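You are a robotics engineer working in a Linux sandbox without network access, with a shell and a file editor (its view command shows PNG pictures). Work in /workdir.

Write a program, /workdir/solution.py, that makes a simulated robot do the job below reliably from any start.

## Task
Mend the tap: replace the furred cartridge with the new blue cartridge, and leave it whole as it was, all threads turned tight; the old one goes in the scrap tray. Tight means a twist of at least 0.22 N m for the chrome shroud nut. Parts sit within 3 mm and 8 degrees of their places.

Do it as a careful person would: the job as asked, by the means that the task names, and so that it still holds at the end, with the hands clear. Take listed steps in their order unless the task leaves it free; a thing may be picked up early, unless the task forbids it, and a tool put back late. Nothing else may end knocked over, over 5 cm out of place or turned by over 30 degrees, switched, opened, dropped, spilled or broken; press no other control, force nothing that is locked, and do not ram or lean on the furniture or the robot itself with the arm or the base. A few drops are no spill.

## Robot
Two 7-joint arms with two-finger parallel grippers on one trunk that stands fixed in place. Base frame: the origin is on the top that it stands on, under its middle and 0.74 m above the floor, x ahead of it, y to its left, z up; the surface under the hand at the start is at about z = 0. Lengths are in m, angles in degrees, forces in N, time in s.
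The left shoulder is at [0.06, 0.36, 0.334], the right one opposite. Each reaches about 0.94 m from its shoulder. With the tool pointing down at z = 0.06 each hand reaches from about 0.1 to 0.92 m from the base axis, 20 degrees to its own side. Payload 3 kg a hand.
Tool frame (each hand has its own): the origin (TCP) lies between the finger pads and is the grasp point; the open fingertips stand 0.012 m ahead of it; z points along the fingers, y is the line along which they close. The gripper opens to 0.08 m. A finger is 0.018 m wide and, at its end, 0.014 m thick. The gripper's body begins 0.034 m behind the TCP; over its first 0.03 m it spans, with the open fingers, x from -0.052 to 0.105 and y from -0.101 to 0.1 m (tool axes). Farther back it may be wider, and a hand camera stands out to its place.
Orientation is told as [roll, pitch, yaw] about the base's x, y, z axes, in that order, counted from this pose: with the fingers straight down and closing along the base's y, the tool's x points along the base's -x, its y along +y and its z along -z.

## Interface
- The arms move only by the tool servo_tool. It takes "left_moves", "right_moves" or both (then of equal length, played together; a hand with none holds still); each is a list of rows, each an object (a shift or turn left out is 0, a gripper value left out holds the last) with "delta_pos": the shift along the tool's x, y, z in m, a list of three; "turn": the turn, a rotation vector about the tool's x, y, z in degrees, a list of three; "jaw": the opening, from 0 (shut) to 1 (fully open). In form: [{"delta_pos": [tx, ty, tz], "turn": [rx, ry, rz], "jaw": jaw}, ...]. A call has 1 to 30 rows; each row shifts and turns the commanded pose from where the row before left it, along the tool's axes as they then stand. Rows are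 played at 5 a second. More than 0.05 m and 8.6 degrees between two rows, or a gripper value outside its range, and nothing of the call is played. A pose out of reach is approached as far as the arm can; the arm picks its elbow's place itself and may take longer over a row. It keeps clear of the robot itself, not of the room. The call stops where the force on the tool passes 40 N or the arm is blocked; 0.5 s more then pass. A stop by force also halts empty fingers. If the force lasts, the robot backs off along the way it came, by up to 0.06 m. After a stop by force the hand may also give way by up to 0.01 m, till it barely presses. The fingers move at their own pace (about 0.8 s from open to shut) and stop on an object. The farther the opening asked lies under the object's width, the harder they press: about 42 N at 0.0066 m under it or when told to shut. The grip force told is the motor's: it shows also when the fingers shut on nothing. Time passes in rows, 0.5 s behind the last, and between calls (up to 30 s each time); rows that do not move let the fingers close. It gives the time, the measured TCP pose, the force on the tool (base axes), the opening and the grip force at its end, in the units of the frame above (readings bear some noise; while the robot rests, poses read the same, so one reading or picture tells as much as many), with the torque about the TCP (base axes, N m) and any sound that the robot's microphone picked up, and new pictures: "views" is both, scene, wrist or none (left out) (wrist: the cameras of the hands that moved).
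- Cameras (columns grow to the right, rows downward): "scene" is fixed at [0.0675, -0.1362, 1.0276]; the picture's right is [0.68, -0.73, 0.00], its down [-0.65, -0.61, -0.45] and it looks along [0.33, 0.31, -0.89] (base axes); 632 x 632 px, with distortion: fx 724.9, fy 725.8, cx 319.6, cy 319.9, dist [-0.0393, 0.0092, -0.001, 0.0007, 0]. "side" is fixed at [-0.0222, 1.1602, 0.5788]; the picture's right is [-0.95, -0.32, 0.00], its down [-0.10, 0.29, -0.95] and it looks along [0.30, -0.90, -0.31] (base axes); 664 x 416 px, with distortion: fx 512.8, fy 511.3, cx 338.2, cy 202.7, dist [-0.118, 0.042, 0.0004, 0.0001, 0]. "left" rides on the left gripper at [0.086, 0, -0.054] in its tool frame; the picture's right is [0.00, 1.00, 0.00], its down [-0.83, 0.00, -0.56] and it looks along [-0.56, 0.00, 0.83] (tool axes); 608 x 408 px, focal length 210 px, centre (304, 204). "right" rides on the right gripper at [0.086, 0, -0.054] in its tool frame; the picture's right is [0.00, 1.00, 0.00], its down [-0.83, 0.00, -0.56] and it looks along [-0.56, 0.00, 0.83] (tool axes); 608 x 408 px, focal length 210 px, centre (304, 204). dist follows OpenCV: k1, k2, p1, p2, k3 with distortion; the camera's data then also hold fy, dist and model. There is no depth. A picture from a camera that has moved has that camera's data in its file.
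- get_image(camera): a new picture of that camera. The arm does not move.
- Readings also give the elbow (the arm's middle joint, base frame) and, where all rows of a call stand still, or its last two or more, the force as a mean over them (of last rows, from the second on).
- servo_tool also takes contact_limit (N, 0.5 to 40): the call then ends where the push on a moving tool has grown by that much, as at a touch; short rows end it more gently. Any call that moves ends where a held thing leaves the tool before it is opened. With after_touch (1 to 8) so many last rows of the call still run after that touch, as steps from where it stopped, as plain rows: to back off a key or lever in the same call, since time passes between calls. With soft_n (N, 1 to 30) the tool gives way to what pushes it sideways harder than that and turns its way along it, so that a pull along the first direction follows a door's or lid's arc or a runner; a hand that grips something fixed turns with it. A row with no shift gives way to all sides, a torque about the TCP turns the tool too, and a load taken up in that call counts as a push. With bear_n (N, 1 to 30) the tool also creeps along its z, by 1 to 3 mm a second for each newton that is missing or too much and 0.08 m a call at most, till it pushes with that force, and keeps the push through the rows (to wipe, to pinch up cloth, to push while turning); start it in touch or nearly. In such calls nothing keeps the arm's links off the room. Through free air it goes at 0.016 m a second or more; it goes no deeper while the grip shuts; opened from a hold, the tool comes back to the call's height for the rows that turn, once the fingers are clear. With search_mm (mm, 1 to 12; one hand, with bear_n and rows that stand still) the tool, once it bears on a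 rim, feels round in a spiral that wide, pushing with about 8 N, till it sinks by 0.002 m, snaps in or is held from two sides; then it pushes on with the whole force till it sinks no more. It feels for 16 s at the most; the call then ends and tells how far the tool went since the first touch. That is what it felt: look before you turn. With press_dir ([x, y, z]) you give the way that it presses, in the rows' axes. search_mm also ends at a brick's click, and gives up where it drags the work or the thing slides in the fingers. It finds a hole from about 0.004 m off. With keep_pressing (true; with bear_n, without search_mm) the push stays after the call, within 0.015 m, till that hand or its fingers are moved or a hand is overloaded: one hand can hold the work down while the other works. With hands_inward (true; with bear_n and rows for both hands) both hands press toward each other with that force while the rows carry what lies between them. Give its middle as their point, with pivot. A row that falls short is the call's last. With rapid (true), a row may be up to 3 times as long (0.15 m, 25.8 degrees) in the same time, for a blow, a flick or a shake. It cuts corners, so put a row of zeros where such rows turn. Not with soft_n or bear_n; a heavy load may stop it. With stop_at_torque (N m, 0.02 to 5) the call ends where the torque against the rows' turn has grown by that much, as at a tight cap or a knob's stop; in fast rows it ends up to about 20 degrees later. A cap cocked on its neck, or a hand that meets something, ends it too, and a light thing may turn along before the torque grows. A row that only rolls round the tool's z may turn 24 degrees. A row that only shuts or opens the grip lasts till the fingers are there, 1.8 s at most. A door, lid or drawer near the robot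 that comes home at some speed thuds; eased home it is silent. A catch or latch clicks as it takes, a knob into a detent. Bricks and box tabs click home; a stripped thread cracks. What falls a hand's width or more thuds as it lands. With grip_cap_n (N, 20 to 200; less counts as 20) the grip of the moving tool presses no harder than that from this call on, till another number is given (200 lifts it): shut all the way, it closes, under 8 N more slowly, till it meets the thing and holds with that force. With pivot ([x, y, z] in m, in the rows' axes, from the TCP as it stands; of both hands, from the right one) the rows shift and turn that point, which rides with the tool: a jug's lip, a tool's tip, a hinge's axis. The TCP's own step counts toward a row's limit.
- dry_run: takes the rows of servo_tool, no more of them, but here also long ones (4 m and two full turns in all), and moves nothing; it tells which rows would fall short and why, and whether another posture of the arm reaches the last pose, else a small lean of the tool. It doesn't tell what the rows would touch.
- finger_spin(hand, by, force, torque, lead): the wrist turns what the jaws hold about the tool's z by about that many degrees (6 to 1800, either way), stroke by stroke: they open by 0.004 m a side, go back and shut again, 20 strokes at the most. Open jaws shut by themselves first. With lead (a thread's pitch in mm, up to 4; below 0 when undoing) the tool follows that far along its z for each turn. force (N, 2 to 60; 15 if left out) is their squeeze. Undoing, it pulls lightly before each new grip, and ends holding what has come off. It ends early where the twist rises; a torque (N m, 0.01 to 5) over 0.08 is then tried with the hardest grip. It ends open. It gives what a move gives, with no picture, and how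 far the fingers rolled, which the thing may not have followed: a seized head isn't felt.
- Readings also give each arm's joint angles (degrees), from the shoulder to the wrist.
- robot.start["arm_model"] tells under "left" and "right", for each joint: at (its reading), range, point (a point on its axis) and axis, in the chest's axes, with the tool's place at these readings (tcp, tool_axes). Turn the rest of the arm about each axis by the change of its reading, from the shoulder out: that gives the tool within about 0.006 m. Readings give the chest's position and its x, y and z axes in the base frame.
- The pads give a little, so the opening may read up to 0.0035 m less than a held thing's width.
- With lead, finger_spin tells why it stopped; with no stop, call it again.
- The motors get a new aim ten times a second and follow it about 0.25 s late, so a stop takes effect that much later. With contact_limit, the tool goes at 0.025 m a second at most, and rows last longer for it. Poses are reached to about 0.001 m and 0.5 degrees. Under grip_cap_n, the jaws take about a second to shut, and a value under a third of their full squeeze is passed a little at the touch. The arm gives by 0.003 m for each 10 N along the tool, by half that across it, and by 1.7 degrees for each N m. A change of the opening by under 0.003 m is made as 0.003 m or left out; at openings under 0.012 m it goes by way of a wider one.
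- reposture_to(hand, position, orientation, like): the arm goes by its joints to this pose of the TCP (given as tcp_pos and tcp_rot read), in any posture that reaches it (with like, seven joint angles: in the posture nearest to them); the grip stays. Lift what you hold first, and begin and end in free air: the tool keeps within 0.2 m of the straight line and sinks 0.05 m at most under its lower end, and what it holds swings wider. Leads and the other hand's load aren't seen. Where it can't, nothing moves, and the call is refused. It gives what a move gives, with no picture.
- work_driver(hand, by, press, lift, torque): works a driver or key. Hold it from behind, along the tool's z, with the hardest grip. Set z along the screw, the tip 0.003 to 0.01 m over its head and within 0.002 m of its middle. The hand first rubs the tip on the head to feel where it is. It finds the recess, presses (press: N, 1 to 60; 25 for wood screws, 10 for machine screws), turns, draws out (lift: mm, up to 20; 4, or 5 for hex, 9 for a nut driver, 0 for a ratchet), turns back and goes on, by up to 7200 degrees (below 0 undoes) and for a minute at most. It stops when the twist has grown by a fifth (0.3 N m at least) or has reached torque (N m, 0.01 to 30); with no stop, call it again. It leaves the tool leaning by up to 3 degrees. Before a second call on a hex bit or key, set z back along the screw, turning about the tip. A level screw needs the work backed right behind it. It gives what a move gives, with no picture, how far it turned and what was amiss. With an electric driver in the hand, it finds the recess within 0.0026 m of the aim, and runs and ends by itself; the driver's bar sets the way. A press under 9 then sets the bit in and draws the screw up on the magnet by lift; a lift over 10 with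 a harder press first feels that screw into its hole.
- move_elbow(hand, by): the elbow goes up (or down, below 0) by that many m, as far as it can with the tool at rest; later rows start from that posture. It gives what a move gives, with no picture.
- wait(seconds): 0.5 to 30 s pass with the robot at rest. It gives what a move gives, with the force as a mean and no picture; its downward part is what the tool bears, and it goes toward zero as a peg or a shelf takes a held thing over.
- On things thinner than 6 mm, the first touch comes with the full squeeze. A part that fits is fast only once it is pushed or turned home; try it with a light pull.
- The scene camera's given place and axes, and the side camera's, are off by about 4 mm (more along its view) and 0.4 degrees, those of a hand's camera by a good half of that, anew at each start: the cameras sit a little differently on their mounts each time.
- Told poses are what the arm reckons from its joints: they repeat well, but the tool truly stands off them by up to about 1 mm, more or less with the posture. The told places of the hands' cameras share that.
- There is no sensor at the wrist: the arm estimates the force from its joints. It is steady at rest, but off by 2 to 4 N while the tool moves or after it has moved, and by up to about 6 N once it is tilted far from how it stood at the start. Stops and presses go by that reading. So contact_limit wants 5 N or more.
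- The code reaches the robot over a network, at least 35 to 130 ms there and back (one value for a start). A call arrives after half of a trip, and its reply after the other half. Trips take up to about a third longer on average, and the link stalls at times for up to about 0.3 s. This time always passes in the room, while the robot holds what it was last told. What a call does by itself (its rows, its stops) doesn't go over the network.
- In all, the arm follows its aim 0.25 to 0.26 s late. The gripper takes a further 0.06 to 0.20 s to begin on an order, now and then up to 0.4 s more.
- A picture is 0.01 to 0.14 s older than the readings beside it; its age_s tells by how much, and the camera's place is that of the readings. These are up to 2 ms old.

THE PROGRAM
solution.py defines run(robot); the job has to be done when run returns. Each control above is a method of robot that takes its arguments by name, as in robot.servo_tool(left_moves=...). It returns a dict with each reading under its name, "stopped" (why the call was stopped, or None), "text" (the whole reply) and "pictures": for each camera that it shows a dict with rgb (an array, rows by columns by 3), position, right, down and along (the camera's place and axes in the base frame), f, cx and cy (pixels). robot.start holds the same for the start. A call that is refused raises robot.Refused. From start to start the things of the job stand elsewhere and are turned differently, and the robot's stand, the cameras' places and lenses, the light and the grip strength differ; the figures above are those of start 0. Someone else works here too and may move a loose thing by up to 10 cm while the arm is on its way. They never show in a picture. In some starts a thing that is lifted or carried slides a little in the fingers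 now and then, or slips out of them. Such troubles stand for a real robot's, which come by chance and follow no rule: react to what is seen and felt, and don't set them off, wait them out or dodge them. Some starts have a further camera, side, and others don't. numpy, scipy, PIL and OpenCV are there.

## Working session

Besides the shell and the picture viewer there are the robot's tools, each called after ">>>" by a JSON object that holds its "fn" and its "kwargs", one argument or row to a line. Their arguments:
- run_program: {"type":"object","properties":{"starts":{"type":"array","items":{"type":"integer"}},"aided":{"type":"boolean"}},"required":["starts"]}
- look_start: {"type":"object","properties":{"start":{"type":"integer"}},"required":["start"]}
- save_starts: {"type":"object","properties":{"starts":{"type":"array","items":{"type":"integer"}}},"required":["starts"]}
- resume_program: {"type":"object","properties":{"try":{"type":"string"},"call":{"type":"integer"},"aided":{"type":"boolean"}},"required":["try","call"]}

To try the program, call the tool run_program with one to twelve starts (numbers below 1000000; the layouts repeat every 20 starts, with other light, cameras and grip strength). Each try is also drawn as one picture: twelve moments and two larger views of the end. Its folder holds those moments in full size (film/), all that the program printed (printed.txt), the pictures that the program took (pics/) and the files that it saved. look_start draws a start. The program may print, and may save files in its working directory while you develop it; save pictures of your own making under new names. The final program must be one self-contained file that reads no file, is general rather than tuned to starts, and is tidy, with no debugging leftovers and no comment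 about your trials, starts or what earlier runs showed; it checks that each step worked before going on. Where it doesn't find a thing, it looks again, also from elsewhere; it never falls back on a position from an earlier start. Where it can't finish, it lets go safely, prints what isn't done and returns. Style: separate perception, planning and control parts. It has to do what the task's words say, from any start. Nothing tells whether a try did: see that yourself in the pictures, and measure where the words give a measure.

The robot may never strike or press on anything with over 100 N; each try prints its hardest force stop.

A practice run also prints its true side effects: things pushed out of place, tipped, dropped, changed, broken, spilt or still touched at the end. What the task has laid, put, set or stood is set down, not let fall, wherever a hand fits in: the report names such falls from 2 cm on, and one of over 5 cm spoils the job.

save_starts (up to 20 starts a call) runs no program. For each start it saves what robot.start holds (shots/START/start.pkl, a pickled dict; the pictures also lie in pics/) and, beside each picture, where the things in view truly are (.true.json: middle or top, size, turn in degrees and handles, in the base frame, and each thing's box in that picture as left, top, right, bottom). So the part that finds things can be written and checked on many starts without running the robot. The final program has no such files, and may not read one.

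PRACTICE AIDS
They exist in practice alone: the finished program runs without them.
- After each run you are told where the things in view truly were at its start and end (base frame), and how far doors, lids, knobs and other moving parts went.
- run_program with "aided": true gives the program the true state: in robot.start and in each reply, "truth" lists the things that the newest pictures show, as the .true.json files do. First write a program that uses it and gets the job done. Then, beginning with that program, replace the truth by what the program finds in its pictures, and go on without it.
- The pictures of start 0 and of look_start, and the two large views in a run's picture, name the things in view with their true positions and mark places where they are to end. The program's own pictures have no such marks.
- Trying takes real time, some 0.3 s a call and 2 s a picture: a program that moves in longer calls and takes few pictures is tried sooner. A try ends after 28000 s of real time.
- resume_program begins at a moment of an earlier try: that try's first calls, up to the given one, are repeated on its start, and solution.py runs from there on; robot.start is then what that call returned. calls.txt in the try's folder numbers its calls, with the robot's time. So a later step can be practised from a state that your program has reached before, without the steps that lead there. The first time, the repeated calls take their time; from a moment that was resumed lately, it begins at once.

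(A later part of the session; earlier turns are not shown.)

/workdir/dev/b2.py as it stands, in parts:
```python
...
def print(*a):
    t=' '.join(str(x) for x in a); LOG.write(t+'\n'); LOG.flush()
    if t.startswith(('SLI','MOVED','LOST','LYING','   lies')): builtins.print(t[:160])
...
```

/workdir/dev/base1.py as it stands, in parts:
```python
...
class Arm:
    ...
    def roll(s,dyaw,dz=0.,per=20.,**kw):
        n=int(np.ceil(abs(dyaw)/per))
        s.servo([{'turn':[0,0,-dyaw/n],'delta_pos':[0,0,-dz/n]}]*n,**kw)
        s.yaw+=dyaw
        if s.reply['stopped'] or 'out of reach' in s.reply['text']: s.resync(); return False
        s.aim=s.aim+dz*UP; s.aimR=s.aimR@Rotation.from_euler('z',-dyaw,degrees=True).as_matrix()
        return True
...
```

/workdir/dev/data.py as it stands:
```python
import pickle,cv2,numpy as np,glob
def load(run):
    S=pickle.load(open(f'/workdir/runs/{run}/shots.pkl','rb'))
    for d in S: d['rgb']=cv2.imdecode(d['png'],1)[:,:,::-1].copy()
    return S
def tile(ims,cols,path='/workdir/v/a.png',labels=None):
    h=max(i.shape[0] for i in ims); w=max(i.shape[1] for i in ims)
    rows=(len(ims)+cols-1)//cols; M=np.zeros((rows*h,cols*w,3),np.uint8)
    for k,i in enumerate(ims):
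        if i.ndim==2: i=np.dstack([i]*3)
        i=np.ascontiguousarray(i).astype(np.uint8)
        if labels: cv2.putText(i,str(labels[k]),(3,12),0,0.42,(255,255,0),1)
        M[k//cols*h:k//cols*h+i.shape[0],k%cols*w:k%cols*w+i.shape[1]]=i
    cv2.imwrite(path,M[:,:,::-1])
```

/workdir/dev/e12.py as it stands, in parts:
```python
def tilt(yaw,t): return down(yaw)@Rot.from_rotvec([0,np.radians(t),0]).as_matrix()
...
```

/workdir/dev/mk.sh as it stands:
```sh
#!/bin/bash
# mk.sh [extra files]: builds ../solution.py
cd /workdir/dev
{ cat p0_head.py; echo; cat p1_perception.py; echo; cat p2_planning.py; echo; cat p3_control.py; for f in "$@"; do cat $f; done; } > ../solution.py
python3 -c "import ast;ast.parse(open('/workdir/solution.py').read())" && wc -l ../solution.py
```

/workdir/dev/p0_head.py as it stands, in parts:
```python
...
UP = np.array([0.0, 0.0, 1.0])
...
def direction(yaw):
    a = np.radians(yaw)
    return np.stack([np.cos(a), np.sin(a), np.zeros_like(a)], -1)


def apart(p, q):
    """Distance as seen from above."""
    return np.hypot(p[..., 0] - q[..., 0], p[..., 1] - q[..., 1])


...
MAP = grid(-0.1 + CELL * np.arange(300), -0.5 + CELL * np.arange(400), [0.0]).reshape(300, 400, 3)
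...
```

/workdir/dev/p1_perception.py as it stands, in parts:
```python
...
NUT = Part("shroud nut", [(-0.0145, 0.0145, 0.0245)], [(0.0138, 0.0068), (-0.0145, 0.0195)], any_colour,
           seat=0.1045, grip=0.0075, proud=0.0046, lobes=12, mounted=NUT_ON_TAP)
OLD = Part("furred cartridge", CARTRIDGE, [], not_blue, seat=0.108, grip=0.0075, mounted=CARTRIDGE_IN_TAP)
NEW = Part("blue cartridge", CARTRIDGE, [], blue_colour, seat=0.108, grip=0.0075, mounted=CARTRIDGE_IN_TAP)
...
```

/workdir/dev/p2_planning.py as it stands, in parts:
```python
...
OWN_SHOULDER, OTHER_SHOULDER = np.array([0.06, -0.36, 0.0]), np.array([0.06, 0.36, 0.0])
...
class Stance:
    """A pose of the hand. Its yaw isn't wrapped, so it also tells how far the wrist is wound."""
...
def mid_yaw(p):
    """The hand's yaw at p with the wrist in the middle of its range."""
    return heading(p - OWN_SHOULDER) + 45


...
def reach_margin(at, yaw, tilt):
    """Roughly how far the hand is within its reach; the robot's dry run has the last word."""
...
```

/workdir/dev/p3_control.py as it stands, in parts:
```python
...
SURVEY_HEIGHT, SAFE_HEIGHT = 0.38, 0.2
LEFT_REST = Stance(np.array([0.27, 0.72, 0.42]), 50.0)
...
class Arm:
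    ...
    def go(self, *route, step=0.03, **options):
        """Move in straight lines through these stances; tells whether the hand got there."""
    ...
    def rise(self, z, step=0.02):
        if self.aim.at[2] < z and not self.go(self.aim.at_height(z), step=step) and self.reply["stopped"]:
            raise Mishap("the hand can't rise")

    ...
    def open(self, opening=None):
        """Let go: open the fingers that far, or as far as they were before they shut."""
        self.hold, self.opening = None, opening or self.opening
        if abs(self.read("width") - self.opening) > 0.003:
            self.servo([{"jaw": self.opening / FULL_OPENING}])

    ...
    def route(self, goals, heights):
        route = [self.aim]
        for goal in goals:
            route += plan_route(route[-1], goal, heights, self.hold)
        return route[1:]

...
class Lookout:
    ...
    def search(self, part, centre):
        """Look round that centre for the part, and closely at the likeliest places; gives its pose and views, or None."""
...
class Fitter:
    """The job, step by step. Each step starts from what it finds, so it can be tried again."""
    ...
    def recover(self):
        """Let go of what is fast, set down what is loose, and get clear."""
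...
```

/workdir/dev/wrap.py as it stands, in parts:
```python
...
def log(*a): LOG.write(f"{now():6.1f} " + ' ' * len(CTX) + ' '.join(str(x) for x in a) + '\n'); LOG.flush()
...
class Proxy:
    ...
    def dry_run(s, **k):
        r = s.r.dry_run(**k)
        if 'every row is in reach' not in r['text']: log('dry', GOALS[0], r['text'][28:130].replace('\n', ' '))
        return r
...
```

```bash
cd /workdir/dev; cat > lg.sh <<'E'
#!/bin/bash
# lg.sh run t0 t1
awk -v a=$2 -v b=$3 '$1>=a && $1<=b' /workdir/runs/$1/log.txt | grep -v "roll(\|fit_again survey\|tray err\|lobe_yaw\|recover()" | awk '/ dry /{n++; if(n%8!=1) next} {print}' | sed -E 's/ +/ /g; s/\[ /[/g; s/ next .*//; s/ Tz .*//; s/shroud nut/NUT/g; s/blue cartridge/NEW/g; s/furred cartridge/OLD/g' | cut -c1-${4:-150}
E
chmod +x lg.sh; ./lg.sh 035_start13 455 700 | grep -v "examine \(head\|NUT\|OLD\)" | head -60
```

```text
 458.4 DROP ('NEW', 'put_on(NEW)') <[367.8 -19.2 168.8] y76 t-0>
 459.6 >> Trying again: INJECTED drop of the NEW.
 462.3 put_on(NEW)
 472.6 fit_on_tap sight_tap bore 0.48 err [1.2 -1.2] 
 481.9 fit_perched fell_on_tap NEW at [386.7 -35. 103.8] lean 155 score 0.05 err [22.7 -81. 55.8] tilt 91 [2.9s]
 481.9 fit_on_tap fell_on_tap NEW at [385.9 -31.2 108. ] lean 0 score -0.18 err [21.9 -77.2 60. ] tilt 91 
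 498.2 fit_loose search NEW at [364.2 45.3 45.9] lean 90 score 0.38 err [0.2 -0.7 -2.1] tilt 91
 509.6 fit_loose examine NEW at [363.9 45.7 45.9] lean 90 score 0.47 err [-0.1 -0.3 -2.1] tilt 91
 509.6 fit_askew examine NEW at [364.4 45.4 48.1] lean 89 score 0.57 err [0.4 -0.6 0.1] tilt 91 
 509.6 rearrange(NEW,.,.)
 509.6 take_loose(NEW,.,.,<[363.5 42.7 50. ] y81 t23>)
 515.2 fit_again take_loose NEW at [364.3 45.7 45.9] lean 90 score 0.58 err [0.3 -0.3 -2.1] tilt 91 
 515.2 fit_again take_loose NEW at [364.2 45.7 45.9] lean 90 score 0.50 err [0.2 -0.3 -2.1] tilt 91 
 520.6 shut_on(NEW) -> . <[363.3 43.3 50.4] y81 t23> w 26.5 F [0.2 0.8 0.3]
 522.5 set_down(<[351.2 357.7 18. ] y246 t23>)
 533.8 feel_down(0.0180,0.0140) -> True <[350.9 357.8 16.3] y246 t23> w 26.5 F [-0.6 1.6 1.4]
 536.7 fit_again set_down NEW at [350.5 355. 13.5] lean 90 score 0.60 err [0.5 0. -0.5] tilt 90 
 536.7 fit_again set_down NEW at [350.5 355. 13.5] lean 90 score 0.60 err [0.5 0. -0.5] tilt 90 
 546.0 fit_loose examine NEW at [350.5 355.1 13.9] lean 90 score 0.52 err [0.5 0.1 -0.1] tilt 90
 546.0 rearrange(NEW,.,.)
 546.0 dry <[350.1 375.3 113.5] y73 t-0><[351.8 357.8 18.5] y66 t-30><[313.5 206.5 39. ] y96 t60> row 6, 7 (row 6: the arm is stretched; short by 0.01
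 546.0 take_loose(NEW,.,.,<[351.8 357.8 15.9] y246 t15>)
 557.2 fit_again take_loose NEW at [350.7 355.2 13.9] lean 90 score 0.56 err [0.7 0.2 -0.1] tilt 90 
 557.2 fit_again take_loose NEW at [350.6 355.1 13.9] lean 90 score 0.54 err [0.6 0.1 -0.1] tilt 90 
 562.1 shut_on(NEW) -> . <[351.2 358.1 15.2] y246 t15> w 26.5 F [0.8 1.4 1.3]
 563.7 set_down(<[351.2 357.7 15.9] y246 t15>)
 570.1 feel_down(0.0159,0.0140) -> True <[351.6 358.7 15.2] y246 t15> w 26.5 F [-0.7 0.8 0.6]
 573.0 fit_again set_down NEW at [351.1 356.4 14.6] lean 90 score 0.57 err [1.1 0.4 0.6] tilt 90 
 573.0 fit_again set_down NEW at [351.1 356.4 14.6] lean 90 score 0.57 err [1.1 0.4 0.6] tilt 90 
 582.3 fit_loose examine NEW at [351.2 355.6 13.9] lean 90 score 0.53 err [1.2 -0.4 -0.1] tilt 90
 582.3 rearrange(NEW,.,.)
 582.3 take_loose(NEW,.,.,<[352.4 358.4 14. ] y66 t0>)
 587.8 fit_again take_loose NEW at [350.4 354.3 13.9] lean 90 score 0.43 err [0.4 -1.7 -0.1] tilt 90 
 587.8 fit_again take_loose NEW at [351.2 355.7 13.9] lean 90 score 0.49 err [1.2 -0.3 -0.1] tilt 90 
 592.7 shut_on(NEW) -> . <[352. 358.5 14.3] y66 t-0> w 26.5 F [0.4 1.4 0.1]
 594.6 set_down(<[113.7 113.9 14. ] y141 t0>)
 603.5 feel_down(0.0140,0.0140) -> True <[113.5 113.8 14.1] y141 t-0> w 26.5 F [-1.4 0.8 1.1]
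 606.0 fit_again set_down NEW at [115.2 112.8 13.6] lean 90 score 0.48 err [-0.8 0.8 -0.4] tilt 90 
 606.0 fit_again set_down NEW at [115.2 112.8 13.6] lean 90 score 0.48 err [-0.8 0.8 -0.4] tilt 90 
 615.1 fit_loose examine NEW at [116.9 111.3 13.9] lean 90 score 0.54 err [0.9 -0.7 -0.1] tilt 90
 615.1 rearrange(NEW,.,.)
 615.1 take_loose(NEW,.,.,<[114.6 113.2 15.9] y141 t-15>)
 623.0 fit_again take_loose NEW at [115.3 112.5 13.9] lean 90 score 0.50 err [-0.7 0.5 -0.1] tilt 90 
 623.0 fit_again take_loose NEW at [116.2 111.7 13.9] lean 90 score 0.49 err [0.2 -0.3 -0.1] tilt 90 
 627.7 shut_on(NEW) -> . <[113.8 114.2 16.3] y141 t-15> w 26.5 F [0. 2.3 -0.1]
 629.5 set_down(<[113.7 104.9 15.9] y141 t-15>)
 636.3 feel_down(0.0159,0.0140) -> True <[114. 105.3 22.1] y141 t-15> w 26.5 F [0.4 0.7 2.3]
 638.7 fit_again set_down NEW at [115.3 103.7 13.5] lean 90 score 0.51 err [-0.7 0.7 -0.5] tilt 90 
 638.7 fit_again set_down NEW at [115.3 103.7 13.5] lean 90 score 0.51 err [-0.7 0.7 -0.5] tilt 90 
 641.7 reposture [22.7 -31. 48.6 132.3 39.7 69.8 -87.9] -> [79.7 -19.6 -0.4 134.5 15. 58.9 -69.1] None
 653.1 fit_loose examine NEW at [117.1 102.4 13.9] lean 90 score 0.52 err [1.1 -0.6 -0.1] tilt 90
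 653.1 rearrange(NEW,.,.)
 653.1 take_loose(NEW,.,.,<[114.8 104.3 15.9] y141 t-15>)
 661.2 fit_again take_loose NEW at [115.4 103.9 13.9] lean 90 score 0.50 err [-0.6 0.9 -0.1] tilt 90 
 661.2 fit_again take_loose NEW at [117.4 102.2 13.9] lean 90 score 0.49 err [1.4 -0.8 -0.1] tilt 90 
 665.7 shut_on(NEW) -> . <[114.9 104.4 15.7] y141 t-15> w 26.5 F [-1.1 1.2 -0.3]
 667.3 set_down(<[114.2 132.4 15.9] y126 t-15>)
 673.7 feel_down(0.0159,0.0140) -> True <[114.4 133.6 15.6] y126 t-15> w 26.5 F [-0.2 2.3 2.3]
 676.6 fit_again set_down NEW at [114.9 132.4 14.1] lean 90 score 0.47 err [-0.1 0.4 0.1] tilt 90 
 676.6 fit_again set_down NEW at [114.9 132.4 14.1] lean 90 score 0.47 err [-0.1 0.4 0.1] tilt 90 
```

```bash
cd /workdir/dev; ls -la ../runs/03[5]*/shots.pkl ../runs/027*/shots.pkl 2>&1 | cut -c24-; ./lg.sh 035_start14 210 720 140 | grep -v "examine \(head\|NEW\)\|fit_again take_loose\|shut_on\|touch_top" | awk '!s[$2$3$4$5$6$7$8]++' | head -75
```

```text
t 26860333 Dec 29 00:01 ../runs/027_start1/shots.pkl
t 34004546 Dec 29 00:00 ../runs/027_start2/shots.pkl
t 30196244 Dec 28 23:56 ../runs/027_start3/shots.pkl
t 23589341 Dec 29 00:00 ../runs/027_start4/shots.pkl
t 27633105 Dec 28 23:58 ../runs/027_start5/shots.pkl
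t 22330870 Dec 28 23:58 ../runs/027_start6/shots.pkl
t 37900476 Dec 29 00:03 ../runs/027_start8/shots.pkl
t 36182449 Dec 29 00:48 ../runs/035_start11/shots.pkl
t 28040977 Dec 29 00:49 ../runs/035_start14/shots.pkl
t 23331940 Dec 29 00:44 ../runs/035_start16/shots.pkl
 211.9 DROP ('NUT', 'take_off(NUT)') <[385.1 120.4 145.4] y199 t0>
 213.1 >> Trying again: INJECTED drop of the NUT.
 216.2 take_off(NUT)
 218.0 reposture [11.4 5.3 46.2 106.8 -4.2 69.5 -139.7] -> [48.6 3.7 7.6 106.9 -0.6 69.2 -142.2] None
 242.5 fit_perched fell_on_tap NUT at [389.7 124.9 106.5] lean 33 score 0.40 err [4.7 4.9 -2.5] tilt 0 [4.0s]
 255.2 fit_perched fell_on_tap NUT at [389.9 124.7 106.1] lean 32 score 0.40 err [4.9 4.7 -2.9] tilt 0 [4.1s]
 255.2 rearrange(NUT,.,.)
 255.2 take_loose(NUT,.,.,<[387.7 122.7 110.8] y43 t0>)
 268.4 set_down(<[197. 94. 20.] y163 t32>)
 278.3 feel_down(0.0200,0.0140) -> True <[197.2 94. 24.1] y163 t32> w 49.0 F [0.7 0.1 -0.3]
 280.7 fit_again set_down NUT at [201. 88.5 15.2] lean 0 score 0.38 err [-4. 0.5 -5.8] tilt 17 
 280.7 fit_again clings NUT at [202.3 101.1 71.2] lean 0 score 0.12 err [-2.7 13.1 50.2] tilt 17 
 280.7 fit_again clings NUT at [197.2 87.3 71.2] lean 0 score 0.04 err [-7.8 -0.7 50.2] tilt 17 
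 280.7 >> Trying again: the NUT didn't stay where it was set down.
 308.2 fit_loose examine NUT at [202. 89.5 14.5] lean 0 score 0.30 err [-3. 1.5 -6.5] tilt 17
 308.2 fit_askew examine NUT at [204. 89. 19.4] lean 15 score 0.49 err [-1. 1. -1.6] tilt 17 
 317.3 fit_loose examine NUT at [202.4 89.4 14.5] lean 0 score 0.33 err [-2.6 1.4 -6.5] tilt 17
 317.3 fit_askew examine NUT at [204.2 88.4 19.9] lean 16 score 0.49 err [-0.8 0.4 -1.1] tilt 17 
 317.3 take_loose(NUT,.,.,<[202.7 88.2 26. ] y9 t0>)
 328.9 set_down(<[188.2 76.1 20.8] y24 t16>)
 335.1 feel_down(0.0208,0.0140) -> True <[188.4 76. 20.4] y24 t16> w 49.8 F [-0.2 -0.2 0.2]
 337.7 fit_again set_down NUT at [188.3 75.9 14.2] lean 0 score 0.46 err [-0.7 -0.1 -0.8] tilt 0 
 340.3 reposture [123.6 -18.3 -49.5 122.9 -1.5 78.9 53.5] -> [94.1 -12.4 -23.4 122.9 6.8 79.1 46.1] None
 350.9 fit_loose examine NUT at [188.8 75.5 14.5] lean 0 score 0.41 err [-0.2 -0.5 -0.5] tilt 0
 350.9 scrap()
 378.6 fit_on_tap sight_tap OLD at [384.7 120. 108. ] lean 0 score 0.47 err [-0.3 -0. 0. ] tilt 0 
 378.6 take_from_tap(OLD,.,.)
 391.6 note [393.8 324.8 198.9] ['heard: thud']
 395.7 DROP ('OLD', 'scrap()') <[393.8 324.8 198.9] y33 t-0>
 427.9 fit_loose search OLD at [439.4 322.5 29.9] lean 90 score 0.29 err [-2.6 -1.5 -5.1] tilt 80
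 432.3 reposture [83.9 51.4 -44.6 42.3 33.3 95. 71.4] -> [65.2 45.3 0.4 43.7 -0.2 91.2 81.4] None
 444.4 fit_loose examine OLD at [440. 325.9 29.9] lean 90 score 0.38 err [-2. 1.9 -5.1] tilt 80
 444.4 fit_askew examine OLD at [441.6 324.7 34. ] lean 82 score 0.50 err [-0.4 0.7 -1. ] tilt 80 
 444.4 take_loose(OLD,.,.,<[437. 325.8 30. ] y1 t0>)
 463.0 set_down(<[407.7 325.1 30.9] y183 t-0>)
 472.1 feel_down(0.0309,0.0140) -> True <[407.8 326. 30.6] y183 t0> w 27.4 F [-0.1 0.8 -0.3]
 474.7 fit_again set_down OLD at [406. 322.8 29.9] lean 90 score 0.51 err [0. 0.8 -0.1] tilt 90 
 474.7 put_on(NEW)
 485.2 fit_on_tap sight_tap bore 0.53 err [0.5 -0.4] 
 494.0 fit_loose examine OLD at [257.5 231.2 42. ] lean 0 score 0.30 err [-148.5 -90.8 12. ] tilt 90
 494.0 take_loose(NEW,.,.,<[257.7 231.2 49.5] y117 t0>)
 505.5 seat(100.9253)
 513.7 feel_down(0.1150,0.0040) -> True <[385.2 119.9 115.1] y101 t-0> w 26.5 F [0.6 -0.5 1. ]
 523.0 feel_down(0.1260,0.0050) -> True <[384.8 120. 126.8] y101 t-0> w 20.4 F [-0.1 -0.3 0.4]
 523.0 put_on(NUT)
 534.0 fit_on_tap sight_tap NEW at [385.6 120.4 108. ] lean 0 score 0.51 err [0.6 0.4 0. ] tilt 0 
 542.9 fit_loose examine NUT at [189. 75.7 14.5] lean 0 score 0.41 err [-0. -0.3 -0.5] tilt 0
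 542.9 take_loose(NUT,.,.,<[189. 75.7 22. ] y3 t0>)
 559.8 seat(100.8790)
 559.8 note [217.8 82.3 188.3] ['heard: thud']
 562.0 DROP ('NUT', 'put_on(NUT)') <[217.8 82.3 188.3] y17 t0>
 575.7 fit_on_tap sight_tap NEW at [385.1 120.4 108. ] lean 0 score 0.51 err [0.1 0.4 0. ] tilt 0 
 577.7 reposture [-6.4 -2.2 62.1 112.5 2. 68.6 -156. ] -> [22.4 -1.2 33.8 112.5 0.7 68.6 -155. ] None
 594.1 fit_loose search NUT at [125.4 137.5 14.5] lean 180 score 0.33 err [-63.6 61.5 -0.5] tilt 0
 599.4 reposture [26.5 -22.7 41.3 129. 15.8 69. 44.4] -> [72. -16.8 0.8 129.8 0.1 66.7 57.3] None
 611.6 fit_loose examine NUT at [123.6 137.2 14.5] lean 180 score 0.31 err [-65.4 61.2 -0.5] tilt 0
 611.6 >> Trying again: the NUT can't be taken where it is.
 695.7 fit_on_tap sight_tap NEW at [385. 120.2 108. ] lean 0 score 0.52 err [-0. 0.2 0. ] tilt 0 
 705.1 fit_loose examine NUT at [123.5 136.4 14.5] lean 180 score 0.34 err [-65.5 60.4 -0.5] tilt 0
```

```bash
cd /workdir/dev; awk '$1>405' ../runs/035_start16/log.txt | grep -v "fit_again\|examine\|lobe" | sed -E 's/ +/ /g; s/\[ /[/g; s/shroud nut/NUT/g' | cut -c1-150 | head -64
```

```text
 412.7 shut_on(NUT) -> . <[190. 95.3 22.2] y0 t0> w 48.4 F [-0.1 0. 1.8] Tz 0.08
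 413.7 DROP ('NUT', 'put_on(NUT)') <[189.8 95.1 29.7] y0 t0>
 414.9 >> Trying again: INJECTED drop of the NUT.
 414.9 recover()
 420.2 put_on(NUT)
 430.3 fit_on_tap sight_tap blue cartridge at [383. 119. 108.] lean 0 score 0.51 err [-0. -0. 0.] tilt 0 
 443.7 fit_loose search NUT at [189.7 95.8 14.5] lean 0 score 0.47 err [-0.3 0.8 -0.5] tilt 0 next [(90, 0.25), (90, 0.22)] [3.3s]
 455.7 take_loose(NUT,.,.,<[189.9 95.5 22. ] y1 t0>)
 468.3 shut_on(NUT) -> . <[190.1 95. 22.4] y1 t-0> w 48.4 F [0.6 0.3 1.7] Tz 0.02
 470.1 seat(101.0045)
 482.0 feel_down(0.1170,0.0040) -> True <[382.8 119. 122.9] y101 t0> w 48.4 F [-0.9 1.2 -0.2] Tz 0.04
 482.0 note [382.4 118.1 116.8] ['the right tool went since the first touch: [-0.0001, -0.0001, 0.0]']
 509.7 feel_down(0.1310,0.0050) -> True <[383.3 118.7 135.6] y101 t-0> w 19.5 F [0.9 -0.3 2.1] Tz 0.21
 509.7 touch_top() -> 0.0046 <[383.3 118.7 135.6] y101 t-0> w 19.5 F [0.9 -0.3 2.1] Tz 0.21
 509.7 tighten()
 519.7 fit_on_tap sight_tap NUT at [382.5 118.1 109. ] lean 0 score 0.36 err [-0.5 0.1 0. ] tilt 0 
 533.9 shut_on(NUT) -> . <[383. 118.2 115.4] y190 t-0> w 48.4 F [-0.9 1.1 1.7] Tz 0.05
 540.5 roll(-180,-0.0015,6.0000) -> True <[382.5 117.9 114.8] y10 t-0> w 48.4 F [-0.6 -1.5 5.6] Tz 0.08
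 544.6 roll(180.0297) -> True <[382.8 118. 112.3] y190 t0> w 67.5 F [0.1 0.5 1.5] Tz -0.07
 547.2 shut_on(NUT) -> . <[382.5 118.1 115.5] y190 t0> w 48.4 F [0.3 0.5 1.6] Tz -0.18
 556.2 roll(-180,-0.0015,6.0000) -> True <[382.9 118.2 114.6] y10 t0> w 48.4 F [-1.3 -0.6 5.1] Tz -0.01
 560.3 roll(180.1000) -> True <[383.3 117.7 112.2] y190 t0> w 67.5 F [0. 1.1 2.5] Tz 0.09
 563.0 shut_on(NUT) -> . <[382.1 118.1 115.1] y190 t-0> w 48.4 F [0.1 -1.6 3.4] Tz -0.11
 571.5 roll(-180,-0.0015,6.0000) -> True <[383.4 118.3 114.6] y9 t-0> w 48.4 F [0.6 0.7 5.5] Tz 0.12
 575.3 roll(179.6010) -> True <[381.6 118.6 112.2] y190 t-0> w 67.5 F [-0.7 0.6 1. ] Tz -0.05
 577.9 shut_on(NUT) -> . <[383.1 118.5 115.3] y189 t-0> w 48.4 F [-0.5 0.1 0.8] Tz -0.03
 584.5 roll(-180,-0.0015,6.0000) -> True <[382.3 118.3 114.3] y9 t-0> w 48.4 F [-3.9 -1.5 6.3] Tz 0.0
 588.3 roll(179.5990) -> True <[383.3 118.1 111.9] y189 t-0> w 67.5 F [-0.2 1.2 0.6] Tz -0.01
 591.0 shut_on(NUT) -> . <[383.4 118.4 115. ] y188 t-0> w 48.0 F [-0.2 0.7 0.3] Tz -0.17
 598.3 roll(-180,-0.0015,6.0000) -> True <[382.6 118.4 114.3] y8 t0> w 48.0 F [-1.9 0.8 5.8] Tz -0.09
 602.3 roll(179.6000) -> True <[382.6 119.2 111.6] y188 t-0> w 67.1 F [-0.1 -1.1 0. ] Tz -0.06
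 604.9 shut_on(NUT) -> . <[383.3 118.6 116. ] y188 t-0> w 48.0 F [-0.1 2.7 -0.1] Tz -0.09
 613.5 roll(-180,-0.0015,6.0000) -> True <[382.7 118.4 115.1] y8 t-0> w 48.0 F [-1.6 2.4 5.2] Tz 0.14
 617.7 roll(180.0000) -> True <[383. 117.5 112.6] y188 t0> w 67.1 F [-0.4 0.5 0.9] Tz -0.05
 620.3 shut_on(NUT) -> . <[383. 118.6 115. ] y187 t-0> w 48.0 F [-0.9 -1.2 1.9] Tz -0.03
 620.3 note [383.1 118.6 115. ] ['stopped in row 4 (right hand): the torque grew by the amount asked; the commanded pose is now the measured one']
 621.5 roll(-180,-0.0015,6.0000) -> False <[383.1 118.6 115. ] y176 t-0> w 48.0 F [-0.9 -0.7 2.9] Tz -0.51
 622.3 roll(-2) -> True <[383.1 118.6 115. ] y176 t-0> w 48.0 F [0.4 1.3 0.2] Tz 0.66
 623.0 roll(-2) -> True <[383.1 118.6 115. ] y174 t-0> w 48.0 F [-0.8 -1.8 4.9] Tz 0.68
 623.0 wring(-0.0800) -> True <[383.1 118.6 115. ] y174 t-0> w 48.0 F [-0.8 -1.8 4.9] Tz 0.68
 625.4 roll(32.0003) -> True <[383.7 118.7 115.3] y205 t0> w 67.1 F [-0.1 1.9 0.5] Tz -0.08
 628.0 shut_on(NUT) -> . <[383. 118.4 114.6] y204 t-0> w 48.0 F [0.5 2.6 1. ] Tz 0.43
 628.0 note [383.1 118.5 114.6] ['stopped in row 2 (right hand): the torque grew by the amount asked; the commanded pose is now the measured one']
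 628.9 roll(-180,-0.0015,6.0000) -> False <[383.1 118.5 114.6] y203 t-0> w 48.0 F [0.5 -0.2 1.1] Tz -0.37
 629.6 roll(-2) -> True <[383.1 118.5 114.5] y203 t-0> w 48.0 F [1.6 -0.8 1. ] Tz 0.47
 630.4 roll(-2) -> True <[383.1 118.5 114.5] y201 t-0> w 48.0 F [0.5 -1.7 4. ] Tz 0.71
 631.2 roll(-2) -> True <[383.1 118.5 114.5] y199 t-0> w 48.0 F [1. 0.1 2. ] Tz 0.62
 631.2 wring(0.0400) -> True <[383.1 118.5 114.5] y199 t-0> w 48.0 F [1. 0.1 2. ] Tz 0.62
 642.6 feel_down(0.1310,0.0050) -> True <[382.8 118.8 131. ] y101 t0> w 20.3 F [-0.9 0. 2.5] Tz -0.04
 642.6 touch_top() -> 0.0000 <[382.8 118.8 131. ] y101 t0> w 20.3 F [-0.9 0. 2.5] Tz -0.04
 642.6 put_on(head)
 652.5 fit_on_tap sight_tap NUT at [382.4 120.1 104.5] lean 0 score 0.41 err [-0.6 1.1 0.5] tilt 0 
 661.1 take_loose(head,.,.,<[260.5 -5.6 16.5] y106 t0>)
 671.9 shut_on(head) -> . <[260.8 -5.8 16.3] y105 t-0> w 41.7 F [-0.6 1.3 1. ] Tz 0.02
 673.5 seat(106.5031)
 682.0 feel_down(0.1393,0.0040) -> True <[382.9 119.5 139.7] y106 t-0> w 41.7 F [-0.1 -1.3 2.3] Tz 0.1
 690.9 feel_down(0.1630,0.0050) -> True <[382.9 120.2 163.6] y101 t0> w 19.9 F [-0.6 0.6 2.7] Tz 0.09
 690.9 touch_top() -> 0.0006 <[382.9 120.2 163.6] y101 t0> w 19.9 F [-0.6 0.6 2.7] Tz 0.09
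 690.9 press_head()
 696.0 feel_down(0.1630,0.0050) -> True <[382.3 120.8 163.5] y101 t0> w 19.9 F [-0.1 0.7 2.6] Tz 0.04
 696.0 touch_top() -> 0.0005 <[382.3 120.8 163.5] y101 t0> w 19.9 F [-0.1 0.7 2.6] Tz 0.04
 700.8 note [382.5 120.5 162.5] ['heard: snap']
 702.9 look_over()
 712.8 fit_on_tap sight_tap head at [382.7 119.2 136.5] lean 0 score 0.59 err [-0.3 0.2 -0.5] tilt 0 
```

```bash
cd /workdir/dev; cat > u4.py <<'E'
from off import *
import sys
last=None
for d in load(sys.argv[1]):
    x=d['truth'].get('pillar tap body')
    if x and (last is None or abs(x['yaw']-last)>1): print(round(d['t']),d['tag'],x['centre'],x['yaw']); last=x['yaw']; print('  prev',prev if 'prev' in dir() else '')
    if x: prev=round(d['t'])
E
python3 u4.py 035_start16; awk '$1>120 && $1<300' ../runs/035_start16/log.txt | grep -v "fit_again\|examine\|lobe\|roll(-1" | sed -E 's/ +/ /g; s/\[ /[/g; s/shroud nut/NUT/g' | cut -c1-140 | tail -32
```

```text
9 get_bearings()/survey() [0.357, 0.12, 0.057] -90.0
  prev 
284 take_off(shroud nut)/set_down(<[188.  94.  22.] y17 t0>) [0.356, 0.113, 0.057] -79.0
  prev 235
 141.7 shut_on(NUT) -> . <[385. 119.9 112. ] y14 t0> w 48.0 F [-1.1 -2.5 1. ] Tz 0.0
 141.7 unscrew()
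 144.1 roll(180,0.0008) -> True <[384.9 120. 112.9] y194 t0> w 48.0 F [-1.4 -4.2 1.8] Tz 0.0
 152.2 shut_on(NUT) -> . <[385.5 120.2 112.8] y14 t0> w 48.0 F [0.3 -0.2 0.9] Tz -0.08
 154.6 roll(180,0.0008) -> True <[384.4 119.7 113.6] y195 t0> w 48.0 F [-4.5 -1.4 0.8] Tz -0.15
 162.4 shut_on(NUT) -> . <[385.4 119.9 114. ] y15 t0> w 48.0 F [-0.6 -0.9 0.5] Tz -0.18
 164.8 roll(180,0.0008) -> True <[384.6 119.8 114.5] y195 t-0> w 48.0 F [-2.8 -0.4 1.9] Tz -0.14
 172.5 shut_on(NUT) -> . <[385.1 120. 113.9] y15 t0> w 48.0 F [0. -0.3 0. ] Tz -0.03
 175.0 roll(180,0.0008) -> True <[384.6 119.9 114.5] y195 t0> w 48.0 F [-0.2 0.6 1.5] Tz 0.14
 182.4 shut_on(NUT) -> . <[384.9 119.9 115.1] y16 t0> w 48.0 F [-0.5 0.6 0.9] Tz -0.11
 184.8 roll(180,0.0008) -> True <[385.1 120.1 116. ] y196 t-0> w 48.0 F [1.1 -1.1 2. ] Tz 0.08
 191.9 shut_on(NUT) -> . <[384.5 119.8 116. ] y16 t0> w 48.0 F [-1.8 0.6 0.8] Tz -0.01
 194.4 roll(180,0.0008) -> True <[385.1 120. 116.8] y197 t0> w 48.0 F [3.1 3.6 1.1] Tz -0.06
 201.9 shut_on(NUT) -> . <[384.5 120.1 116.3] y17 t0> w 48.0 F [0.2 1. 0.6] Tz 0.01
 204.3 roll(180,0.0008) -> True <[384.4 120.3 116.6] y198 t-0> w 48.0 F [0.7 0.4 0.6] Tz -0.16
 209.4 DROP ('NUT', 'take_off(NUT)') <[384.5 119.7 172.8] y197 t0>
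 210.6 >> Trying again: INJECTED drop of the NUT.
 210.6 recover()
 212.9 take_off(NUT)
 224.6 find_rectangle survey tray err [-1.6 -0.2] 0 
 234.7 fit_perched fell_on_tap NUT at [391. 124. 105.5] lean 33 score 0.35 err [6. 4. -3.5] tilt 0 [3.9s]
 234.7 fit_on_tap fell_on_tap NUT at [384.4 120. 108.5] lean 0 score 0.41 err [-0.6 0. -0.5] tilt 0 
 234.7 take_from_tap(NUT,.,.)
 251.1 shut_on(NUT) -> . <[384.5 119.9 115.2] y17 t0> w 48.4 F [-1.4 0. 1.4] Tz 0.06
 251.1 unscrew()
 254.1 roll(180,0.0008) -> True <[384. 119.6 118.1] y197 t0> w 49.1 F [-1.8 -2.2 6.1] Tz -0.45
 261.6 shut_on(NUT) -> . <[384.6 119.7 116.8] y17 t0> w 49.5 F [-0.7 0.2 1.1] Tz -0.21
 264.5 roll(180,0.0008) -> True <[384.6 118.6 118. ] y196 t0> w 49.5 F [-1.5 -4.2 2.7] Tz -0.57
 270.3 set_down(<[188. 94. 22.] y17 t0>)
 281.5 feel_down(0.0220,0.0140) -> True <[188.2 94.5 23.6] y17 t-0> w 49.5 F [-0.1 0.1 1.4] Tz 0.16
 283.8 scrap()
 296.4 find_rectangle survey tray err [-1.1 -0.1] -1 
```

```bash
cd /workdir/dev; cat > x5.py <<'E'
import pickle
def run(robot):
    f=Fitter(robot); f.left.rise(LEFT_REST.at[2]); A=f.arm; A.rise(SURVEY_HEIGHT); f.left.go(LEFT_REST)
    A.go(Stance(np.array([0.33,0.05,0.25]),100.0))
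    rng=np.random.default_rng(0); R=[]; H=np.zeros(MAP.shape[:2])
    for i in range(1600):
        at=np.array([rng.uniform(0.06,0.52),rng.uniform(-0.3,0.55),0.025]); yaw=mid_yaw(at)+rng.uniform(-155,155); tilt=rng.choice([0,0,15,-15,-23,23,-30,-38,30,38,45,52,58])
        rows=[r for r in A.rows(A.route([Stance(at,yaw,float(tilt))],H),0.4,60.0) if r]
        try: t=robot.dry_run(right_moves=rows)['text']
        except robot.Refused as e: t='refused '+str(e)
        R.append((at,yaw,tilt,t[:400]))
    pickle.dump(R,open('dry.pkl','wb'))
E
./mk.sh x5.py
```

```text
1405 ../solution.py
```

>>> {"fn": "run_program", "kwargs": {
  "starts": [3]
}}

```text
start 3: the program ran to its end; ended at 120 s after 1604 calls; force stops 0; side effects: none; picture: runs/036_start3/film.png
truly, at the start (base frame, m): blue cartridge middle [0.234, 0.164, 0.042], turned 159.0 degrees; chrome shroud nut middle [0.385, -0.03, 0.104], turned -90.0 degrees; white tap head middle [0.385, -0.03, 0.137], turned -90.0 degrees; scrap top [0.415, 0.175, 0.016], turned -90.0 degrees; pillar tap leaflet middle [0.608, 0.023, 0.133], turned -88.0 degrees; scrap tray middle [0.415, 0.175, 0.023], turned -90.0 degrees; east sash window middle [1.015, -0.05, 0.552], slid to 0.0 (shut 0.0, open 0.45); yellow t-shirt middle [0.437, -0.295, 0.022], its own corners (two of the hem, then the upper outer ends) [[0.386, -0.318, 0.003], [0.441, -0.289, 0.002], [0.469, -0.357, 0.001], [0.393, -0.18, 0.002]], the middle of its top edge [0.482, -0.26, 0.002], 22% lying open; pillar tap body middle [0.357, -0.03, 0.057], turned -90.0 degrees
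truly, at the end (base frame, m): blue cartridge middle [0.234, 0.164, 0.042], turned 159.0 degrees; chrome shroud nut middle [0.385, -0.03, 0.104], turned -90.0 degrees; white tap head middle [0.385, -0.03, 0.137], turned -90.0 degrees; scrap top [0.415, 0.175, 0.016], turned -90.0 degrees; pillar tap body middle [0.357, -0.03, 0.057], turned -90.0 degrees; tap parts board middle [0.355, 0.065, 0.006], turned -90.0 degrees; scrap tray middle [0.415, 0.175, 0.023], turned -90.0 degrees; pillar tap leaflet middle [0.608, 0.023, 0.133], turned -88.0 degrees; yellow t-shirt middle [0.437, -0.295, 0.022], its own corners (two of the hem, then the upper outer ends) [[0.386, -0.318, 0.003], [0.441, -0.289, 0.002], [0.469, -0.357, 0.001], [0.393, -0.18, 0.002]], the middle of its top edge [0.482, -0.26, 0.002], 22% lying open
truly, parts that move: east sash window slides from 0 (shut) to 450 (open) mm: 0 at the start, 0 to 0 on the way, 0 at the end
```

```bash
cd /workdir/dev; cp ../runs/036_start3/dry.pkl .; cat > u5.py <<'E'
from off import *
import re,collections
R=pickle.load(open('dry.pkl','rb'))
at=np.array([r[0] for r in R]); yaw=np.array([r[1] for r in R]); tilt=np.array([r[2] for r in R],float)
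ok=np.array(['every row is in reach' in r[3] for r in R])
why=[('' if o else re.search(r'\(row \d+: ([^;(]*)',r[3])[1].strip()) for r,o in zip(R,ok)]
print(collections.Counter(why))
def new(at,yaw,tilt):
    t=np.radians(tilt)[...,None]; back=np.sin(t)*direction(yaw)+np.cos(t)*UP
    wrist=at+0.21*back; arm=wrist-OWN_SHOULDER-0.334*UP; along=(arm*back).sum(-1)
    stretch=np.hypot(np.sqrt((arm**2).sum(-1)-along**2)-0.088,along)
    return dict(stretch=stretch,own=apart(wrist,OWN_SHOULDER),otherw=apart(wrist,OTHER_SHOULDER),other=apart(at,OTHER_SHOULDER),body=apart(wrist,np.zeros(3)),bodya=apart(at,np.zeros(3)),wx=wrist[:,0],along=along,ang=np.degrees(np.arccos(-along/np.linalg.norm(arm,axis=1))),dy=np.abs(yaw-mid_yaw(at)))
f=new(at,yaw,tilt); why=np.array(why)
old=np.array([reach_margin(a,y,t) for a,y,t in zip(at,yaw,tilt)])
print('old: fp',collections.Counter(why[(old>0)&~ok]),'fn',((old<=0)&ok).sum(),'ok',ok.sum())
for w in set(why):
    m=why==w; print(w or 'OK',m.sum(),{k:np.percentile(v[m],[2,50,98]).round(2).tolist() for k,v in f.items() if k in('stretch','own','otherw','body','ang','dy')})
import matplotlib; matplotlib.use('Agg')
E
python3 u5.py 2>&1 | sed 's/np.str_//g' | cut -c1-260
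```

```text
Counter({'': 884, 'the arm would meet the other arm': 318, 'the arm is stretched': 204, "the arm would meet the robot's body": 94, 'joint 4 at its end': 62, 'joint 2, 4 at its end': 22, 'joint 5 at its end': 6, 'joint 2, 5 at its end': 4, 'joint 4, 5 at its en
old: fp Counter({("the arm would meet the robot's body"): 15, ('the arm is stretched'): 14, ('the arm would meet the other arm'): 3, ('joint 2, 5 at its end'): 2, ('joint 5 at its end'): 2}) fn 91 ok 884
OK 884 {'stretch': [0.22, 0.44, 0.7], 'own': [0.25, 0.5, 0.78], 'otherw': [0.21, 0.45, 0.81], 'body': [0.12, 0.4, 0.63], 'ang': [28.9, 80.52, 123.63], 'dy': [3.08, 79.28, 151.16]}
the arm would meet the robot's body 94 {'stretch': [0.13, 0.33, 0.72], 'own': [0.07, 0.4, 0.77], 'otherw': [0.15, 0.34, 0.69], 'body': [0.04, 0.21, 0.48], 'ang': [13.91, 69.67, 116.61], 'dy': [13.75, 107.08, 154.09]}
joint 4, 5 at its end 3 {'stretch': [0.17, 0.2, 0.22], 'own': [0.11, 0.12, 0.14], 'otherw': [0.59, 0.63, 0.67], 'body': [0.25, 0.3, 0.34], 'ang': [23.47, 27.41, 27.88], 'dy': [132.47, 135.75, 151.76]}
the arm is stretched 204 {'stretch': [0.73, 0.83, 1.02], 'own': [0.8, 0.91, 1.07], 'otherw': [0.26, 0.4, 0.58], 'body': [0.52, 0.64, 0.79], 'ang': [57.05, 98.15, 131.52], 'dy': [5.32, 80.97, 148.93]}
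the arm would meet the other arm 318 {'stretch': [0.49, 0.69, 0.94], 'own': [0.54, 0.76, 1.0], 'otherw': [0.03, 0.15, 0.31], 'body': [0.2, 0.43, 0.66], 'ang': [24.61, 83.71, 131.43], 'dy': [3.73, 68.23, 152.05]}
joint 4 at its end 62 {'stretch': [0.1, 0.15, 0.19], 'own': [0.05, 0.17, 0.25], 'otherw': [0.47, 0.62, 0.77], 'body': [0.14, 0.29, 0.42], 'ang': [21.36, 58.57, 83.42], 'dy': [4.38, 86.95, 152.56]}
joint 4, 7 at its end 2 {'stretch': [0.1, 0.14, 0.18], 'own': [0.14, 0.18, 0.21], 'otherw': [0.51, 0.54, 0.58], 'body': [0.16, 0.19, 0.22], 'ang': [49.07, 58.24, 67.41], 'dy': [138.23, 144.93, 151.64]}
joint 6 at its end 1 {'stretch': [0.28, 0.28, 0.28], 'own': [0.28, 0.28, 0.28], 'otherw': [0.44, 0.44, 0.44], 'body': [0.11, 0.11, 0.11], 'ang': [32.84, 32.84, 32.84], 'dy': [64.84, 64.84, 64.84]}
joint 2, 4 at its end 22 {'stretch': [0.1, 0.15, 0.2], 'own': [0.09, 0.19, 0.24], 'otherw': [0.5, 0.55, 0.74], 'body': [0.14, 0.22, 0.42], 'ang': [22.68, 74.89, 91.92], 'dy': [12.0, 71.5, 141.58]}
joint 2, 5 at its end 4 {'stretch': [0.3, 0.33, 0.36], 'own': [0.25, 0.28, 0.32], 'otherw': [0.51, 0.63, 0.76], 'body': [0.23, 0.39, 0.48], 'ang': [11.3, 15.87, 20.27], 'dy': [140.47, 146.18, 149.02]}
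joint 5 at its end 6 {'stretch': [0.23, 0.29, 0.43], 'own': [0.18, 0.25, 0.39], 'otherw': [0.43, 0.53, 0.62], 'body': [0.14, 0.27, 0.35], 'ang': [7.15, 10.56, 12.93], 'dy': [128.3, 131.56, 136.31]}
Traceback (most recent call last):
  File "/workdir/dev/u5.py", line 18, in <module>
    import matplotlib; matplotlib.use('Agg')
    ^^^^^^^^^^^^^^^^^
ModuleNotFoundError: No module named 'matplotlib'
```

```bash
cd /workdir/dev; sed -i '/^for w in set/,$d' u5.py; cat >> u5.py <<'E'
for a,b,c,d in [(0.2,0.12,0.12,0.1),(0.19,0.1,0.1,0.1),(0.18,0.1,0.09,0.1),(0.2,0.12,0.1,0.13),(0.21,0.12,0.13,0.13)]:
    m=np.min([0.715-f['stretch'],f['stretch']-0.21,f['otherw']-a,f['other']-b,f['body']-c,f['bodya']-d],0)
    print(a,b,c,d,'fp',dict(collections.Counter(w[-10:] for w in why[(m>0)&~ok])),'fn',((m<=0)&ok).sum(), 'fp>0.03',((m>0.03)&~ok).sum())
m=np.min([0.715-f['stretch'],f['stretch']-0.21,f['otherw']-0.2,f['other']-0.12,f['body']-0.12],0)
for i in np.flatnonzero((m>0.02)&~ok)[:24]: print((at[i,:2]*1000).round(),round(yaw[i]-mid_yaw(at[i])),tilt[i],round(m[i],2),why[i][-12:],round(f['ang'][i]),round(f['body'][i],2))
E
python3 u5.py 2>&1 | sed 's/np.str_//g' | cut -c1-200 | tail -n +3
```

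```text
0.2 0.12 0.12 0.1 fp {"bot's body": 19, 'at its end': 11, ' other arm': 3} fn 49 fp>0.03 11
0.19 0.1 0.1 0.1 fp {"bot's body": 25, 'at its end': 12, ' other arm': 10} fn 36 fp>0.03 16
0.18 0.1 0.09 0.1 fp {"bot's body": 34, 'at its end': 12, ' other arm': 20} fn 30 fp>0.03 18
0.2 0.12 0.1 0.13 fp {"bot's body": 16, 'at its end': 12, ' other arm': 3} fn 50 fp>0.03 13
0.21 0.12 0.13 0.13 fp {"bot's body": 11, 'at its end': 11, ' other arm': 2} fn 71 fp>0.03 10
[198.  59.] -146 -38.0 0.03 robot's body 92 0.15
[ 500. -174.] 147 58.0 0.14 5 at its end 15 0.45
[186. 297.] 138 45.0 0.02 robot's body 28 0.22
[ 99. -25.] 133 52.0 0.04 robot's body 9 0.2
[195.  41.] 146 58.0 0.1 5 at its end 16 0.22
[184.  19.] 137 45.0 0.07 5 at its end 13 0.19
[251. 356.] 154 38.0 0.04 robot's body 43 0.35
[ 478. -293.] 149 58.0 0.09 5 at its end 21 0.48
[477.  34.] 131 58.0 0.23 5 at its end 7 0.35
[417. -27.] 140 52.0 0.15 5 at its end 11 0.34
[230. -77.] 140 38.0 0.03 robot's body 18 0.26
[ 61. 211.] 79 52.0 0.02 robot's body 64 0.14
[112. -24.] -31 45.0 0.04 robot's body 116 0.16
[ 84. 175.] -136 38.0 0.05 robot's body 86 0.27
[80. 75.] 26 52.0 0.04 robot's body 104 0.16
[261.  14.] -129 -38.0 0.03 robot's body 82 0.15
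[ 392. -159.] 132 45.0 0.07 5 at its end 12 0.35
[303. -46.] 128 52.0 0.08 5 at its end 9 0.25
```

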